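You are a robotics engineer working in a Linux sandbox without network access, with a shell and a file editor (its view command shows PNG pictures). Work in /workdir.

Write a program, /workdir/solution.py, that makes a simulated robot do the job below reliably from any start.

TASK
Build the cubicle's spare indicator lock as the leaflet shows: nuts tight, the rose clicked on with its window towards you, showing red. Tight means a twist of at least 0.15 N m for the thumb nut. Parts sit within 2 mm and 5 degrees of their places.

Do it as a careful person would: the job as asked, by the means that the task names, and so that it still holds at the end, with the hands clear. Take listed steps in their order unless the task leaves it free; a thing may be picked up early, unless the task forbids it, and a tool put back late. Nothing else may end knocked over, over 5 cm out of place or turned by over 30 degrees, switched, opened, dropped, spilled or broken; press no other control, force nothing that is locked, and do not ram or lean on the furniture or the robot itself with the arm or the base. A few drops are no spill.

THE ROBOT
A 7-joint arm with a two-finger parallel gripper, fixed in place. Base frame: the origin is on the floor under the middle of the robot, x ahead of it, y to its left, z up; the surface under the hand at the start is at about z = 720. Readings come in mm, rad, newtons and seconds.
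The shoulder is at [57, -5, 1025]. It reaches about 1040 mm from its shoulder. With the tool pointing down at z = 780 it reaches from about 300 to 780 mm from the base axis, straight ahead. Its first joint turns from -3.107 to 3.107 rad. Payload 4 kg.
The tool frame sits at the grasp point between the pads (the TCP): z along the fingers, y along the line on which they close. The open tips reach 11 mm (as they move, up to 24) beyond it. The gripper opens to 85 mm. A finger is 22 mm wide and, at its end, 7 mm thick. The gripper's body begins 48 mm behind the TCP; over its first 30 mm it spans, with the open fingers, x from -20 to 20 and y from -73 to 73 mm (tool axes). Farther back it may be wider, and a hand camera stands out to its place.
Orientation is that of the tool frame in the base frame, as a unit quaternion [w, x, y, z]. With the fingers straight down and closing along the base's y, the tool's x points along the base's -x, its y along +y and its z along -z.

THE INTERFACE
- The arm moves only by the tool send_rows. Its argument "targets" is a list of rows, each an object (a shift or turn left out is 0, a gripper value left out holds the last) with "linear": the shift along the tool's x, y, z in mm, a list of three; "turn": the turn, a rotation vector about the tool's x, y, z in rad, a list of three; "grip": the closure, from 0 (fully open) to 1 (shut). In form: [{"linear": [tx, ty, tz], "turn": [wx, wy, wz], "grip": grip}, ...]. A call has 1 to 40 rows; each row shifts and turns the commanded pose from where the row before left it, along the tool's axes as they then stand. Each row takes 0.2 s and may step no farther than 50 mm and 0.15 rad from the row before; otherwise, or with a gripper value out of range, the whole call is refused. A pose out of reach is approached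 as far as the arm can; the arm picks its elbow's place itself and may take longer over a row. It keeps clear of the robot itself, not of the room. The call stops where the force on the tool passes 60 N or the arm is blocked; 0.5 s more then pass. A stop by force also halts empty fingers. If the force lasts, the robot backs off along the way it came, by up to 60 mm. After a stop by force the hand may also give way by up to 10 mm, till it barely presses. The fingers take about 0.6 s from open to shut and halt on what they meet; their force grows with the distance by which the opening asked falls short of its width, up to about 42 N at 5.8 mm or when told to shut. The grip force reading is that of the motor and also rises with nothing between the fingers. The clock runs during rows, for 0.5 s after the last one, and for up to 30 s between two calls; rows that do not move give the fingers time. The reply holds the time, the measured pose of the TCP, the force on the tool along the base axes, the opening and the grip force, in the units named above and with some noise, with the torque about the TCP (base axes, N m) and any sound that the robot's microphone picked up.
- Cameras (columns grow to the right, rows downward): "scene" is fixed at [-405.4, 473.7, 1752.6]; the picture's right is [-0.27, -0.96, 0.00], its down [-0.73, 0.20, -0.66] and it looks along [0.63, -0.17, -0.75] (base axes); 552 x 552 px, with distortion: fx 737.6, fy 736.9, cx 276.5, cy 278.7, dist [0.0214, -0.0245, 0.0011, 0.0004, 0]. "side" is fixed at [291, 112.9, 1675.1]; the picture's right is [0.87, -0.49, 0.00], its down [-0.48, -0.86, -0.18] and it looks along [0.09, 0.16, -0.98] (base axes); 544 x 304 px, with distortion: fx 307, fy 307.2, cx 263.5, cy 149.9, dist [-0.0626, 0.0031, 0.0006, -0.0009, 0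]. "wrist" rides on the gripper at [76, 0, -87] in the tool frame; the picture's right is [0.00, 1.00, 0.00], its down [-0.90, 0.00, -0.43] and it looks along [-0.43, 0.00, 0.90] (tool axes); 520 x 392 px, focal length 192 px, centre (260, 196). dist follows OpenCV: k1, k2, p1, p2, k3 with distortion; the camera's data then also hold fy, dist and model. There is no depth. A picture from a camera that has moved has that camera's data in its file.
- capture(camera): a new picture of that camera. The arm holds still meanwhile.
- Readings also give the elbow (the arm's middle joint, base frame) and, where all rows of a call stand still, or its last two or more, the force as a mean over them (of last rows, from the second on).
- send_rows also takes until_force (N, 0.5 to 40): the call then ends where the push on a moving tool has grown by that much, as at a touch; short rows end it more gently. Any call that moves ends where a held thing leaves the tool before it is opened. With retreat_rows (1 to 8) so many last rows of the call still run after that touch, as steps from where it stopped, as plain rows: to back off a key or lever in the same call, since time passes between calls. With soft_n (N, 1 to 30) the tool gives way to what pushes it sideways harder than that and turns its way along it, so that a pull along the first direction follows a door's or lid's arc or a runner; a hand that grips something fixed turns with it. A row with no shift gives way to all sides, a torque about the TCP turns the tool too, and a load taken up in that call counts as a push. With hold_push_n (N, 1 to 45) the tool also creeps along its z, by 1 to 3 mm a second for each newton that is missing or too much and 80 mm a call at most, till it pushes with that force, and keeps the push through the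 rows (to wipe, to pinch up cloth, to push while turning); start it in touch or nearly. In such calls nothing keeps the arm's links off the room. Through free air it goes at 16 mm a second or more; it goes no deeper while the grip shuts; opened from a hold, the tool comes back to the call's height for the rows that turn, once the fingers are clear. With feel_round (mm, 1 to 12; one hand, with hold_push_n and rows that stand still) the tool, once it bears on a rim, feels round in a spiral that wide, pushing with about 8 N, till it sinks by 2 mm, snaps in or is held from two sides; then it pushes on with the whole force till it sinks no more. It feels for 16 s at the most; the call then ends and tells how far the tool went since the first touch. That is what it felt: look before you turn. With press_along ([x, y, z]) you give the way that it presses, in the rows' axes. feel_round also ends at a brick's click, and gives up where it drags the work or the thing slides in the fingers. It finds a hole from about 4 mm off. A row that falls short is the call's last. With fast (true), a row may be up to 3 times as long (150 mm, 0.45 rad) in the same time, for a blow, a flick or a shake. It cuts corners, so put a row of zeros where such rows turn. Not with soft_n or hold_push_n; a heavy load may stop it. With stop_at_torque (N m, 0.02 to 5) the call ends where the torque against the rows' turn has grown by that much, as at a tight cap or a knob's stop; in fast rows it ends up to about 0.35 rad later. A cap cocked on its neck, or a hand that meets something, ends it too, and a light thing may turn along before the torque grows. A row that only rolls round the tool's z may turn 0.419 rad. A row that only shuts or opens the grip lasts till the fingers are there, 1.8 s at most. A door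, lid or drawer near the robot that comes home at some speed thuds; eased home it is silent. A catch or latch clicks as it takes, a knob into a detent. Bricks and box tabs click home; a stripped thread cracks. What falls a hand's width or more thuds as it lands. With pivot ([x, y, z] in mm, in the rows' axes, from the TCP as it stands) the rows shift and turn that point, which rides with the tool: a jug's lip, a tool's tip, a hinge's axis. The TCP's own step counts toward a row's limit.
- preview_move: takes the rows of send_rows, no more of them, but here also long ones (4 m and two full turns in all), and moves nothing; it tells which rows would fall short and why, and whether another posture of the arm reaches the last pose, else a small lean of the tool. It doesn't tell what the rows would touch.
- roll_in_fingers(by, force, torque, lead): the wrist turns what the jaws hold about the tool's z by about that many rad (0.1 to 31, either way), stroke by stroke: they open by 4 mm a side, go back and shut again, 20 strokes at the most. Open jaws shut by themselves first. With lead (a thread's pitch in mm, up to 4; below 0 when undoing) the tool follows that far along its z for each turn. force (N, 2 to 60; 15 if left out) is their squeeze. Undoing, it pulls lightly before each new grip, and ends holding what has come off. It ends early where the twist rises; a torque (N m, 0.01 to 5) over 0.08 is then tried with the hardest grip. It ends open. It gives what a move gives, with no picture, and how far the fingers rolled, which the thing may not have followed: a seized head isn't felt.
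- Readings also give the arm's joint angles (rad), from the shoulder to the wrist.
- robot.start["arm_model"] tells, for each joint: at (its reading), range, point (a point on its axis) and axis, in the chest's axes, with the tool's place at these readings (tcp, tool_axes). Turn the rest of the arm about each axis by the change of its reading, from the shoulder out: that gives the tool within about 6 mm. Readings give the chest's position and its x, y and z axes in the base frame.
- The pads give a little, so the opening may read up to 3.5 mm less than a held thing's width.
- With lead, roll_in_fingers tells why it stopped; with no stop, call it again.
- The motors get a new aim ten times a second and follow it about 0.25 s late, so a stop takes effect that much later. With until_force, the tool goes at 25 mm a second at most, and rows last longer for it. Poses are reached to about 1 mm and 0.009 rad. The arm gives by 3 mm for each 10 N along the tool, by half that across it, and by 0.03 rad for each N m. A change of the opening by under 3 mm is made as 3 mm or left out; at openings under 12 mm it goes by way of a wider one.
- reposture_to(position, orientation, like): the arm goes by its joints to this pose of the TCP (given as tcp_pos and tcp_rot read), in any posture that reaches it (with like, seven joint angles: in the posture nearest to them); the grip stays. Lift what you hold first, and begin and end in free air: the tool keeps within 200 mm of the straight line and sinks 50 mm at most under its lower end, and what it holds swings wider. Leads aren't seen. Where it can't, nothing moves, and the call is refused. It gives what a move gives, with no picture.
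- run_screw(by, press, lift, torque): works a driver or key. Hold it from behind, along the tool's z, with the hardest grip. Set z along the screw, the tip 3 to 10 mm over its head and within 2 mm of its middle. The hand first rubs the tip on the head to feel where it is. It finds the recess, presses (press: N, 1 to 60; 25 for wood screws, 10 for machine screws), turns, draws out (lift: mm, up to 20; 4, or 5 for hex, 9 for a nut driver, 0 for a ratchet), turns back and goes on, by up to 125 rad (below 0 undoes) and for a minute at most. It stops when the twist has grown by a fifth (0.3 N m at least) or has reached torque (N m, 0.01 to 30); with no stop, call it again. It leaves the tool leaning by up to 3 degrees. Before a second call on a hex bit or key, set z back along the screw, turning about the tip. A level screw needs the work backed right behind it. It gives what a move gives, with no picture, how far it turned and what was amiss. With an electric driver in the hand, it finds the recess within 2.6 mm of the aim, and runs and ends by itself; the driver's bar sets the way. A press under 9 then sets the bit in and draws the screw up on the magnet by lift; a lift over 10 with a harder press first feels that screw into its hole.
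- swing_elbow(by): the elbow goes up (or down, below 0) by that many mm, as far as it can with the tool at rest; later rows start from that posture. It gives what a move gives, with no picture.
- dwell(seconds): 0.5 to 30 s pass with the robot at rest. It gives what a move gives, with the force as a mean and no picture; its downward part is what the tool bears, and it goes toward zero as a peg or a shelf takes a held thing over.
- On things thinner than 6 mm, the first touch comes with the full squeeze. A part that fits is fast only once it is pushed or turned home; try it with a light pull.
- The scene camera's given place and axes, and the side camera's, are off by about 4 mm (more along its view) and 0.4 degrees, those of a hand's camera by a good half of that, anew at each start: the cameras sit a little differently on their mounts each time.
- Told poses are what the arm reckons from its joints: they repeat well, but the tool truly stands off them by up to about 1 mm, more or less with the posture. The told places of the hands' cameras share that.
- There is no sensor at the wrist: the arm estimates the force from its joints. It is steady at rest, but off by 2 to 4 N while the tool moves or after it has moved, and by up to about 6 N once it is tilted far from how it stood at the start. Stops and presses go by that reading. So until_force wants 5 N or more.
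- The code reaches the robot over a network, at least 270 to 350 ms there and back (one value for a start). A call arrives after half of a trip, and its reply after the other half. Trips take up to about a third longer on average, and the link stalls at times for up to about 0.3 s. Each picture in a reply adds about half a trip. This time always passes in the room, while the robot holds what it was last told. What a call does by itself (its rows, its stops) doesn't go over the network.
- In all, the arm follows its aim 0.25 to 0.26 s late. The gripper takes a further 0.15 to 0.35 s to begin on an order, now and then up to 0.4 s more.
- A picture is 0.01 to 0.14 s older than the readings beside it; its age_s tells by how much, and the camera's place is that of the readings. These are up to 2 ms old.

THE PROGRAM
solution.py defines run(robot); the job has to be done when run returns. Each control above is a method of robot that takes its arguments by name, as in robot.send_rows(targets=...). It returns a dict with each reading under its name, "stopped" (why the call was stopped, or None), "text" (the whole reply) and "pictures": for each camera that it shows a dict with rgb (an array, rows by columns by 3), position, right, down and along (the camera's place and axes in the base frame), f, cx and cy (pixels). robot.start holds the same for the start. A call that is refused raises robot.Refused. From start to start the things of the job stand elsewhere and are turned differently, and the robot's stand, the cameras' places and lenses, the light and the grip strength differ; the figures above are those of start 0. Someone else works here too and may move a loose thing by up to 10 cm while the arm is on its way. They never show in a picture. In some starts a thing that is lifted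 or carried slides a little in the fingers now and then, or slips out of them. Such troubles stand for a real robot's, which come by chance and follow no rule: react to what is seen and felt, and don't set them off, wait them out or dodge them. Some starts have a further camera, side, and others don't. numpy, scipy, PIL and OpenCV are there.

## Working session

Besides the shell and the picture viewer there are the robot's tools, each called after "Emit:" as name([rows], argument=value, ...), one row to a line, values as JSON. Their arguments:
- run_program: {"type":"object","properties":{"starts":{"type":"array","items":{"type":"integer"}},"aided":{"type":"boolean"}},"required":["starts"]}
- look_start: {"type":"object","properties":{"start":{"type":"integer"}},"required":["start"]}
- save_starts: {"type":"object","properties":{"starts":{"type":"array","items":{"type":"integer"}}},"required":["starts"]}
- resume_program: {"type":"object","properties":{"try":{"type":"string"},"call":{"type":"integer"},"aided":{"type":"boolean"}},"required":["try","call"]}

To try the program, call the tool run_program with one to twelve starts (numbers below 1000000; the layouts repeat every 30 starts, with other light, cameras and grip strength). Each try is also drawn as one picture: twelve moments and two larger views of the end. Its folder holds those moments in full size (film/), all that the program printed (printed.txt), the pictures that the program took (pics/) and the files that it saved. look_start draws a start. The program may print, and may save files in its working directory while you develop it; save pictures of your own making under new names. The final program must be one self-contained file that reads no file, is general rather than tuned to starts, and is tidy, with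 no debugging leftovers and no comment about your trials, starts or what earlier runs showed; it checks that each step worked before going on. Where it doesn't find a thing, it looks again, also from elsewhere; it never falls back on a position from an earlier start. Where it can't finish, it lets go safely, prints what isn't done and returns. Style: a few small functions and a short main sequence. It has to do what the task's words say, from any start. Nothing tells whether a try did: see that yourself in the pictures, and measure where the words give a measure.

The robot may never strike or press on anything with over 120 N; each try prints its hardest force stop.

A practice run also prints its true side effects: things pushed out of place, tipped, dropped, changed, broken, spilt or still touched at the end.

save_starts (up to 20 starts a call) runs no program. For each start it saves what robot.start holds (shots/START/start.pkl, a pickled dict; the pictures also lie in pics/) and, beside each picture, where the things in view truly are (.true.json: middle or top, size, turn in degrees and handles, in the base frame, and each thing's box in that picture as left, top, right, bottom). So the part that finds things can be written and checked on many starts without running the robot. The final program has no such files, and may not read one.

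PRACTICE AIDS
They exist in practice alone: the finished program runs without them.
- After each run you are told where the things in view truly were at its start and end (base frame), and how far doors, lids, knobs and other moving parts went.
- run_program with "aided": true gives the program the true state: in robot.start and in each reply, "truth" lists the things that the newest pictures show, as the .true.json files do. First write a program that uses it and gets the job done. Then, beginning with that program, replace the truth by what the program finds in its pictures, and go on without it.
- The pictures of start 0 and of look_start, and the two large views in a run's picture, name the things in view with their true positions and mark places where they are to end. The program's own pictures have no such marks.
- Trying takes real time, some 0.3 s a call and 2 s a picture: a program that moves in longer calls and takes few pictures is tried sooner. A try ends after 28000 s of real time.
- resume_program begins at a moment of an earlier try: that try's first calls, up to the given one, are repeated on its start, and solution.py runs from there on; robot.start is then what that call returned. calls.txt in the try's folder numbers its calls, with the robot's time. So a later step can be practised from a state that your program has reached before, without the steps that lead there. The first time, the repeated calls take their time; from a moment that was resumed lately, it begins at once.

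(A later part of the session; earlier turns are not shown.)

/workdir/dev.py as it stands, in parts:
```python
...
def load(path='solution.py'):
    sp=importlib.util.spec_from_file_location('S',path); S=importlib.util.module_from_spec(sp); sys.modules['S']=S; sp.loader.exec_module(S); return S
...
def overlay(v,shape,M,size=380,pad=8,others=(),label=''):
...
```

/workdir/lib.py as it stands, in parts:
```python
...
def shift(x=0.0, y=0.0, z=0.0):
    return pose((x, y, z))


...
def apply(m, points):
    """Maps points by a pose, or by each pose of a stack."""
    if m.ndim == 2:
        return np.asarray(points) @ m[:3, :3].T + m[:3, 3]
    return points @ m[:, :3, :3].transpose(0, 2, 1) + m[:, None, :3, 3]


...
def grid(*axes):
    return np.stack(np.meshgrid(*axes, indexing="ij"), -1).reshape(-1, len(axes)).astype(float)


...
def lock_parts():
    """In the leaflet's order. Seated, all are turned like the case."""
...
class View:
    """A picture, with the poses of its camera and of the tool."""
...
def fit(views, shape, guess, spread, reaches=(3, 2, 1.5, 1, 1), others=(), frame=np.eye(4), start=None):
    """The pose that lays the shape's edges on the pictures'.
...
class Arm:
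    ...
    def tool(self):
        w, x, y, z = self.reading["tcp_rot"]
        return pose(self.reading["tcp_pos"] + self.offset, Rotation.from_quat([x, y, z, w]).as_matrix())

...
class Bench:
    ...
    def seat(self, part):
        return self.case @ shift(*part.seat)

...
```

Emit:
run_program(starts=[35], aided=true)

```text
start 35: the program ran to its end; ended at 903 s after 345 calls; force stops 0; side effects: none; picture: runs/012_start35/film.png
truly, at the start (base frame, mm): click block middle [465.0, 221.0, 735.0], turned 138.0 degrees; crank hub middle [284.0, 486.0, 738.0], turned 110.0 degrees; sliding latch bar middle [358.0, 475.0, 736.0], turned -54.0 degrees; cover plate middle [403.0, 283.0, 739.0], turned -45.0 degrees; red and blue indicator disc middle [508.0, 183.0, 738.0], turned -13.0 degrees; thumb nut middle [583.0, 178.0, 735.0], turned -89.0 degrees; thumb nut middle [545.0, 100.0, 735.0], turned 93.0 degrees; window rose middle [602.0, 255.0, 736.0], turned 39.0 degrees
truly, at the end (base frame, mm): click block middle [467.0, 393.0, 749.0], turned -47.0 degrees; crank hub middle [485.0, 375.0, 752.0], turned -46.0 degrees; sliding latch bar middle [516.0, 341.0, 750.0], turned -47.0 degrees; cover plate middle [491.0, 369.0, 759.0], turned -47.0 degrees; red and blue indicator disc middle [508.0, 183.0, 738.0], turned -13.0 degrees; thumb nut middle [583.0, 178.0, 735.0], turned -89.0 degrees; thumb nut middle [442.0, 397.0, 765.0], turned 178.0 degrees; window rose middle [602.0, 255.0, 736.0], turned 39.0 degrees; lock case middle [490.0, 369.0, 750.0], turned -47.0 degrees; green work board middle [456.0, 336.0, 730.0], turned -45.0 degrees; lock leaflet middle [539.0, 596.0, 853.0], turned -45.0 degrees

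    settle [ 0.4   0.21 -0.  ]
  lowered [0.2, 0.6, 5.7, 0.0, -0.2, 0.0] [-1.7, -0.8, 0.6] True
   !call 213 send_rows 460.9 [489.4, 369.6, 777.9] 55.9 stopped in row 3: it sank and bears again, or is held from two sides; the commanded pose is now the measured one []
  felt [0.8, -2.9, 3.8, -0.2, -0.2, -3.0] ['the tool went since the first touch: [-1.8, -2.8, -1.6]']
  sits cover [0.5, -1.7, 0.0, -1.9, -0.4, -1.7] 0.41 0.41
== left nut t 473.8 call 220
  examine left nut 0.71 [229.8, -104.3, -1.0, -0.3, 0.2, -115.1]
  plan left nut cost 0.04 seats True room 3.5 w 20 grasp [ 0.   0.  27.5] lean 0 tool lean/roll [[0.0, -127.0], [0.0, -46.0]]
  pregrasp [0.1, 0.0, 0.0, -0.0, 0.0, -0.0] 0.64 z 0.0
    settle [0.59 0.19 0.  ]
  gripped 20.8 [-0.3, 0.6, 0.1, 0.3, -0.2, 0.0]
  held 20.8 [-0.0, -0.1, -0.1, 0.0, -0.1, -0.0] 0.47 [2.0, -0.1, -1.3, -0.1, -3.0, -0.0] 0.54
  held 20.0 [-0.5, 0.1, 0.0, 0.2, 0.6, 0.1] 0.52 [-1.9, 0.0, 1.4, 0.1, 2.7, 0.0] 0.60
  case seen [1.1, -0.3, -0.0, 0.0, -0.0, 0.2] 0.22
    settle [ 0.47 -0.5  -0.  ]
    settle [ 0.17 -0.6  -0.  ]
    settle [-0.33 -0.1   0.  ]
  lowered [0.7, 0.1, 0.6, 0.1, -0.0, 0.1] [0.2, -1.0, -0.5] True
    settle [ 0.67 -0.33  0.  ]
    settle [-0.33  0.27  0.  ]
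  rolled [0.3, 0.4, 1.3, -0.1, -0.2, -0.0] 13.998 None
    settle [-0.23 -0.33  0.  ]
  rolled [-0.5, 0.2, 3.3, -0.6, -1.0, -0.0] 13.998 None
    settle [-0.53  0.27 -0.  ]
  rolled [-0.6, 0.8, 0.7, 1.1, 0.0, -0.0] 9.913 the twist at the wrist rose to the torque asked for
  sits left nut [-0.5, -0.4, 2.4, 0.5, 1.6, 0.0] 0.58 0.6
Trying again: the left nut is not tight.
== left nut t 733.7 call 260
  examine left nut
Trying again: the left nut is not where it was.
== left nut t 747.2 call 268
  find left nut True 0.01 [149.5, -141.8, -9.8, 0.1, -0.1, 76.9]
  find left nut False 0.03 [157.9, -130.5, 5.5, 32.7, 64.7, -113.2]
Trying again: the left nut is not to be seen.
== left nut t 783.5 call 287
  find left nut True 0 False
  find left nut False 0 False
Trying again: the left nut is not to be seen.
== left nut t 819.6 call 306
  find left nut True 0.01 [156.7, -147.3, -4.0, 0.1, -0.0, 24.9]
  find left nut False 0.03 [159.3, -130.5, 5.4, 32.3, -64.9, 113.5]
Trying again: the left nut is not to be seen.
== left nut t 859.3 call 325
  find left nut True 0.01 [162.6, -139.0, -5.3, 0.1, -0.0, 4.9]
  find left nut False 0.02 [161.1, -144.2, 6.0, -104.2, 69.3, 39.8]
Trying again: the left nut is not to be seen.
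Not done: left nut
real 994 cpu 70 pics 117
```

```bash
cd /workdir && grep -v settle runs/012_start35/printed.txt | head -70; tail -3 runs/012_start35/calls.txt
```

```text
board [453.0, 333.0, 729.0, 0.0, 0.0, -45.0] [-5.3, 5.3, 0.0, 0.0, 0.0, 0.0]
rough case [3.7, 49.7, -4.7, 0.3, 0.1, 0.1] cover [3.5, -75.5, 3.5, 0.6, -0.2, 0.9] 0.4
mount [0.3, 1.4, -4.4, -0.0, 0.4, -0.1] cover [401.5, 283.8, 736.6, -0.1, 0.1, -44.9] [np.float64(0.69), np.float64(0.78), np.float64(0.81), np.float64(0.78), np.float64(0.67)]
case [489.5, 372.2, 728.3, 0.1, -0.0, -44.9] 0.65 [-0.3, -1.4, 4.0, -0.2, -0.1, 0.0]
  find disc True 0.72 [144.9, -72.2, 0.2, -0.1, 0.4, 31.7]
  find left nut True 0.74 [229.9, -104.3, -0.3, 0.6, 0.3, -83.1]
  find right nut True 0.69 [200.9, -22.2, -0.1, -0.2, -0.3, 12.9]
  find crank hub True 0.56 [-222.0, -17.9, 0.3, 0.2, 0.6, 155.0]
  find rose True 0.69 [160.4, 45.8, 0.2, -0.7, -0.1, 84.0]
  find latch bar True 0.51 [-167.5, 29.4, 0.4, 0.8, -0.2, -9.0]
  find click block True 0.62 [90.0, -75.1, 0.3, 0.4, 0.3, -176.7]
== click block t 74.1 call 32
  examine click block 0.67 [89.9, -75.1, 0.5, -0.1, -0.0, -177.0]
  plan click block cost 0.49 seats True room 1.0 w 30.0 grasp [ 0.   0.  28.4] lean 0 tool lean/roll [[0.0, 110.0], [0.0, -89.0]]
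  pregrasp [-0.4, -0.1, 0.0, -0.0, 0.0, 0.1] 0.65 z 0.0
  gripped 30.0 [0.2, 0.3, -1.7, 0.1, -0.1, 0.1]
  held 30.0 [-0.1, -0.1, 0.0, -0.2, -0.3, -0.7] 0.64 [-0.1, -0.1, 0.3, -0.2, -0.9, -0.6] 0.64
  held 30.0 [-0.2, 0.1, 0.1, -0.1, 0.2, 0.2] 0.55 [-1.5, 0.1, 1.2, -0.1, 1.4, 0.0] 0.59
  case seen [0.1, 0.1, -0.0, 0.0, 0.0, -0.1] 0.62
  lowered [-0.2, -0.4, 2.4, -0.1, -0.1, 0.1] [-0.9, 0.1, 1.5] True
  sits click block [0.5, -0.1, 0.9, 0.5, -0.4, -0.3] 0.71 0.71
== crank hub t 142.9 call 61
  examine crank hub 0.57 [-222.1, -17.6, 0.7, 0.2, 0.1, 153.4]
  plan crank hub cost 0.00 seats True room 4.6 w 15.6 grasp [ 0.   0.  34.1] lean 0 tool lean/roll [[0.0, 44.0], [0.0, -87.0]]
  pregrasp [-0.4, 0.1, 0.0, -0.0, -0.0, 0.2] 0.47 z 0.0
  gripped 15.9 [-0.1, 0.7, -0.0, -0.3, 0.4, 0.3]
  held 15.9 [0.0, 0.1, -0.0, 0.2, 0.1, -1.7] 0.43 [0.2, 0.1, -1.0, 0.1, 1.4, -2.0] 0.45
  held 15.9 [-0.1, 0.1, 0.0, -0.0, 0.1, 0.6] 0.35 [0.7, 0.1, -0.9, -0.1, -0.0, -0.0] 0.32
  case seen [-0.1, 0.1, 0.0, 0.0, 0.0, -0.1] 0.59
  lowered [-0.6, 0.1, -0.1, 0.4, 0.2, -0.1] [-1.7, -1.8, 4.3] False
  sits crank hub [-0.0, 0.6, 0.7, 1.4, -0.6, -1.5] 0.47 0.51
== latch bar t 203.1 call 91
  examine latch bar 0.60 [-167.8, 29.2, -0.2, -0.3, 0.3, -9.1]
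  plan latch bar cost 0.15 seats True room 2.8 w 15.8 grasp [-3.   0.  32.1] lean 0 tool lean/roll [[0.0, 68.0], [0.0, 98.0]]
  pregrasp [0.4, -0.0, 0.0, -0.0, -0.0, -0.1] 0.68 z 0.0
  gripped 15.9 [0.7, -0.0, -1.7, -0.1, 0.1, 0.3]
  held 15.9 [0.2, -0.1, -0.0, 0.0, 0.5, -0.2] 0.60 [5.6, -0.0, -7.9, 0.1, -13.7, -0.3] 0.56
   !call 107 send_rows 235.0 [359.5, 473.9, 820.7] 0.0 stopped in row 4: the held thing left the tool; the commanded pose is now the measured one []
Trying again: the move ended early: stopped in row 4: the held thing left the tool; the commanded pose is now the measured one.
== latch bar t 238.3 call 109
  find latch bar True 0.5 [-168.7, 30.3, 0.4, 1.0, -0.2, -8.8]
  examine latch bar 0.63 [-168.9, 30.3, -0.5, -0.1, 0.5, -8.9]
  plan latch bar cost 0.15 seats True room 2.8 w 15.8 grasp [-3.   0.  32.1] lean 0 tool lean/roll [[0.0, 68.0], [0.0, 98.0]]
  pregrasp [0.0, -0.4, -0.0, -0.0, 0.0, -0.3] 0.69 z 0.0
  gripped 15.9 [-0.2, -0.2, -0.3, -0.0, -0.0, 0.1]
  held 15.9 [-0.2, 0.1, -0.0, -0.2, 0.3, -0.6] 0.60 [5.0, 0.1, -7.9, -0.0, -14.2, -0.4] 0.60
   !call 142 send_rows 304.5 [368.6, 468.0, 817.8] 0.0 stopped in row 4: the held thing left the tool; the commanded pose is now the measured one []
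Trying again: the move ended early: stopped in row 4: the held thing left the tool; the commanded pose is now the measured one.
== latch bar t 307.5 call 144
  find latch bar True 0.51 [-168.7, 29.6, -0.0, 1.1, -0.1, -9.3]
  examine latch bar 0.61 [-168.9, 29.4, 0.4, -0.3, 0.5, -9.3]
  plan latch bar cost 0.15 seats True room 2.8 w 15.8 grasp [-3.   0.  32.1] lean 0 tool lean/roll [[0.0, 67.0], [0.0, 98.0]]
  pregrasp [0.1, 0.1, 0.0, -0.0, -0.0, -0.2] 0.69 z 0.0
  gripped 15.9 [-0.3, 0.1, -0.4, -0.1, -0.1, 0.3]
  held 15.9 [0.1, -0.1, -0.1, 0.1, 0.0, -0.1] 0.58 [5.9, -0.1, -7.8, 0.0, -15.4, -0.2] 0.64
  held 15.9 [-0.2, -0.2, -0.0, 0.1, 0.0, 0.6] 0.44 [0.2, -0.2, -0.1, 0.1, -3.2, 0.9] 0.44
  case seen [0.2, -0.0, 0.0, 0.0, -0.0, -0.1] 0.7
  lowered [-0.1, 0.3, 14.1, 0.1, -0.2, -0.3] [-0.3, -1.9, 0.0] True
   !call 181 send_rows 386.6 [517.4, 344.6, 775.4] 15.9 stopped in row 3: it sank and bears again, or is held from two sides; the commanded pose is now the measured one []
  felt [3.3, -0.9, 0.4, 0.2, 0.2, -0.3] ['the tool went since the first touch: [1.5, -3.5, -13.5]']
  sits latch bar [-0.1, -0.4, 0.2, 0.6, 0.3, 0.1] 0.43 0.43
== cover t 400.6 call 188
  examine cover 0.71 [0.0, -74.8, 8.2, -0.2, -0.0, -0.1]
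  plan cover cost 0.44 seats True room 1.5 w 56 grasp [ 0.   0.  17.6] lean 0 tool lean/roll [[0.0, -85.0], [0.0, -86.0]]
  pregrasp [-0.1, -0.3, 0.0, 0.0, -0.0, 0.1] 0.71 z 8.0
  gripped 55.9 [-0.0, -0.7, -0.2, -0.1, 0.0, 0.2]
  held 55.9 [0.4, 0.1, -0.1, 0.2, -0.0, -0.2] 0.66 [0.4, 0.1, -0.2, 0.2, -0.0, -0.2] 0.66
  held 55.9 [-0.2, -0.0, 0.0, -0.1, 0.2, 0.0] 0.66 [-0.2, -0.0, 0.0, -0.1, 0.2, 0.0] 0.66
  case seen [-0.0, -0.1, -0.0, -0.0, 0.0, -0.1] 0.54
  lowered [0.2, 0.6, 5.7, 0.0, -0.2, 0.0] [-1.7, -0.8, 0.6] True
343 897.4 s send_rows
344 899.0 s send_rows
345 902.8 s send_rows
```

View /workdir/runs/012_start35/film.png

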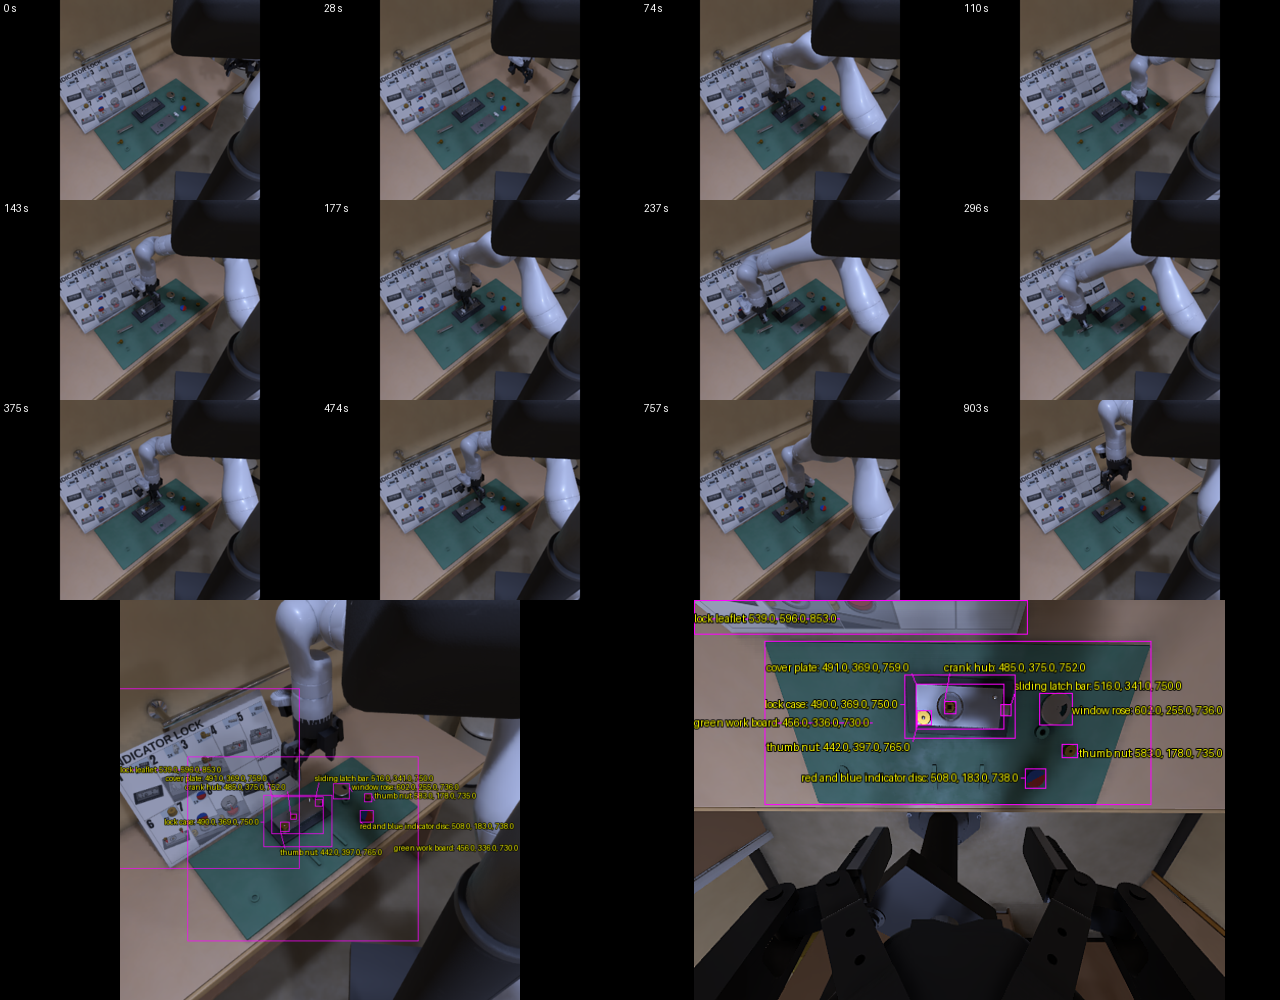

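```bash
cd /workdir && cat >> dev.py <<'EOF'
def rlog(run): return pickle.load(open(glob.glob(f'runs/{run}*/log.pkl')[0],'rb'))
def view_of(S,r): return S.View(r['pic'],r['mount'],r['reading']['finger_gap'])
def true_of(r,word): return [(t['centre'],t['yaw'],t['tilt']) for t in r['truth'] or [] if word in t['name']]
EOF
cat > t19.py <<'EOF'
from dev import *
S=load('lib.py'); inv=S.inv; log=rlog('012'); P={p.name:p for p in S.lock_parts()}; ims=[]
for r in log:
    if r['load']=='latch bar':
        v=view_of(S,r); g=r['grasp']; guess=v.tool@inv(g); sh=P['latch bar'].shape
        firm=S.fit([v],sh,guess,[1.5,1,.3,.02,.02,.05],frame=g); slid=S.fit([v],sh,guess,[4,1,4,.02,.2,.05],(6,4,3,2,1.5,1,1),frame=g)
        print(r['n'],true_of(r,'bar'),firm[:3,3].round(1),S.apply(firm,sh.middle).round(1),r['reading']['finger_force'])
        if r['n']>150: ims+=[overlay(v,sh,firm,size=420),overlay(v,sh,slid,size=420)]
    if 'sits' in r['tag'] and 250<r['n']<261:
        v=view_of(S,r); seat=r['case']@S.shift(-53,-16,30); print(r['n'],true_of(r,'nut'),seat[:3,3],true_of(r,'case'),r['reading']['finger_gap'])
        at=[x for x in log if x['n']>261][0]['parts']['left nut'][0]
        ims+=[overlay(v,S.NUT,at,size=420,pad=14)]
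cv2.imwrite('v/o.png',grid(ims,4))
EOF
python t19.py; sed -n 100,110p runs/012_start35/calls.txt
```

```text
106 [([358.0, 475.0, 756.0], -54.0, 0)] [356.3 475.7 748. ] [356.2 475.8 754.7] 25.1
141 [([358.0, 476.0, 756.0], -54.0, 0)] [356.  477.  748.5] [356.  477.1 755.1] 24.7
175 [([357.0, 477.0, 756.0], -54.0, 0)] [354.6 477.4 749. ] [354.6 477.5 755.6] 24.5
177 [([518.0, 344.0, 777.0], -45.0, 0)] [516.1 344.8 770. ] [516.1 344.9 776.6] 24.3
256 [([583.0, 178.0, 735.0], -89.0, 0), ([442.0, 397.0, 765.0], 178.0, 0)] [440.59401187 398.24986645 758.31294063] [([490.0, 369.0, 750.0], -47.0, 0)] 85.3
258 [([583.0, 178.0, 735.0], -89.0, 0), ([442.0, 397.0, 765.0], 178.0, 0)] [440.59401187 398.24986645 758.31294063] [([490.0, 369.0, 750.0], -47.0, 0)] 85.3
100 225.2 s capture
101 226.7 s send_rows
102 228.3 s send_rows
103 229.9 s send_rows
104 231.3 s send_rows
105 232.8 s send_rows
106 233.1 s capture
107 235.0 s send_rows
108 236.7 s send_rows
109 238.3 s send_rows
110 240.7 s send_rows
```

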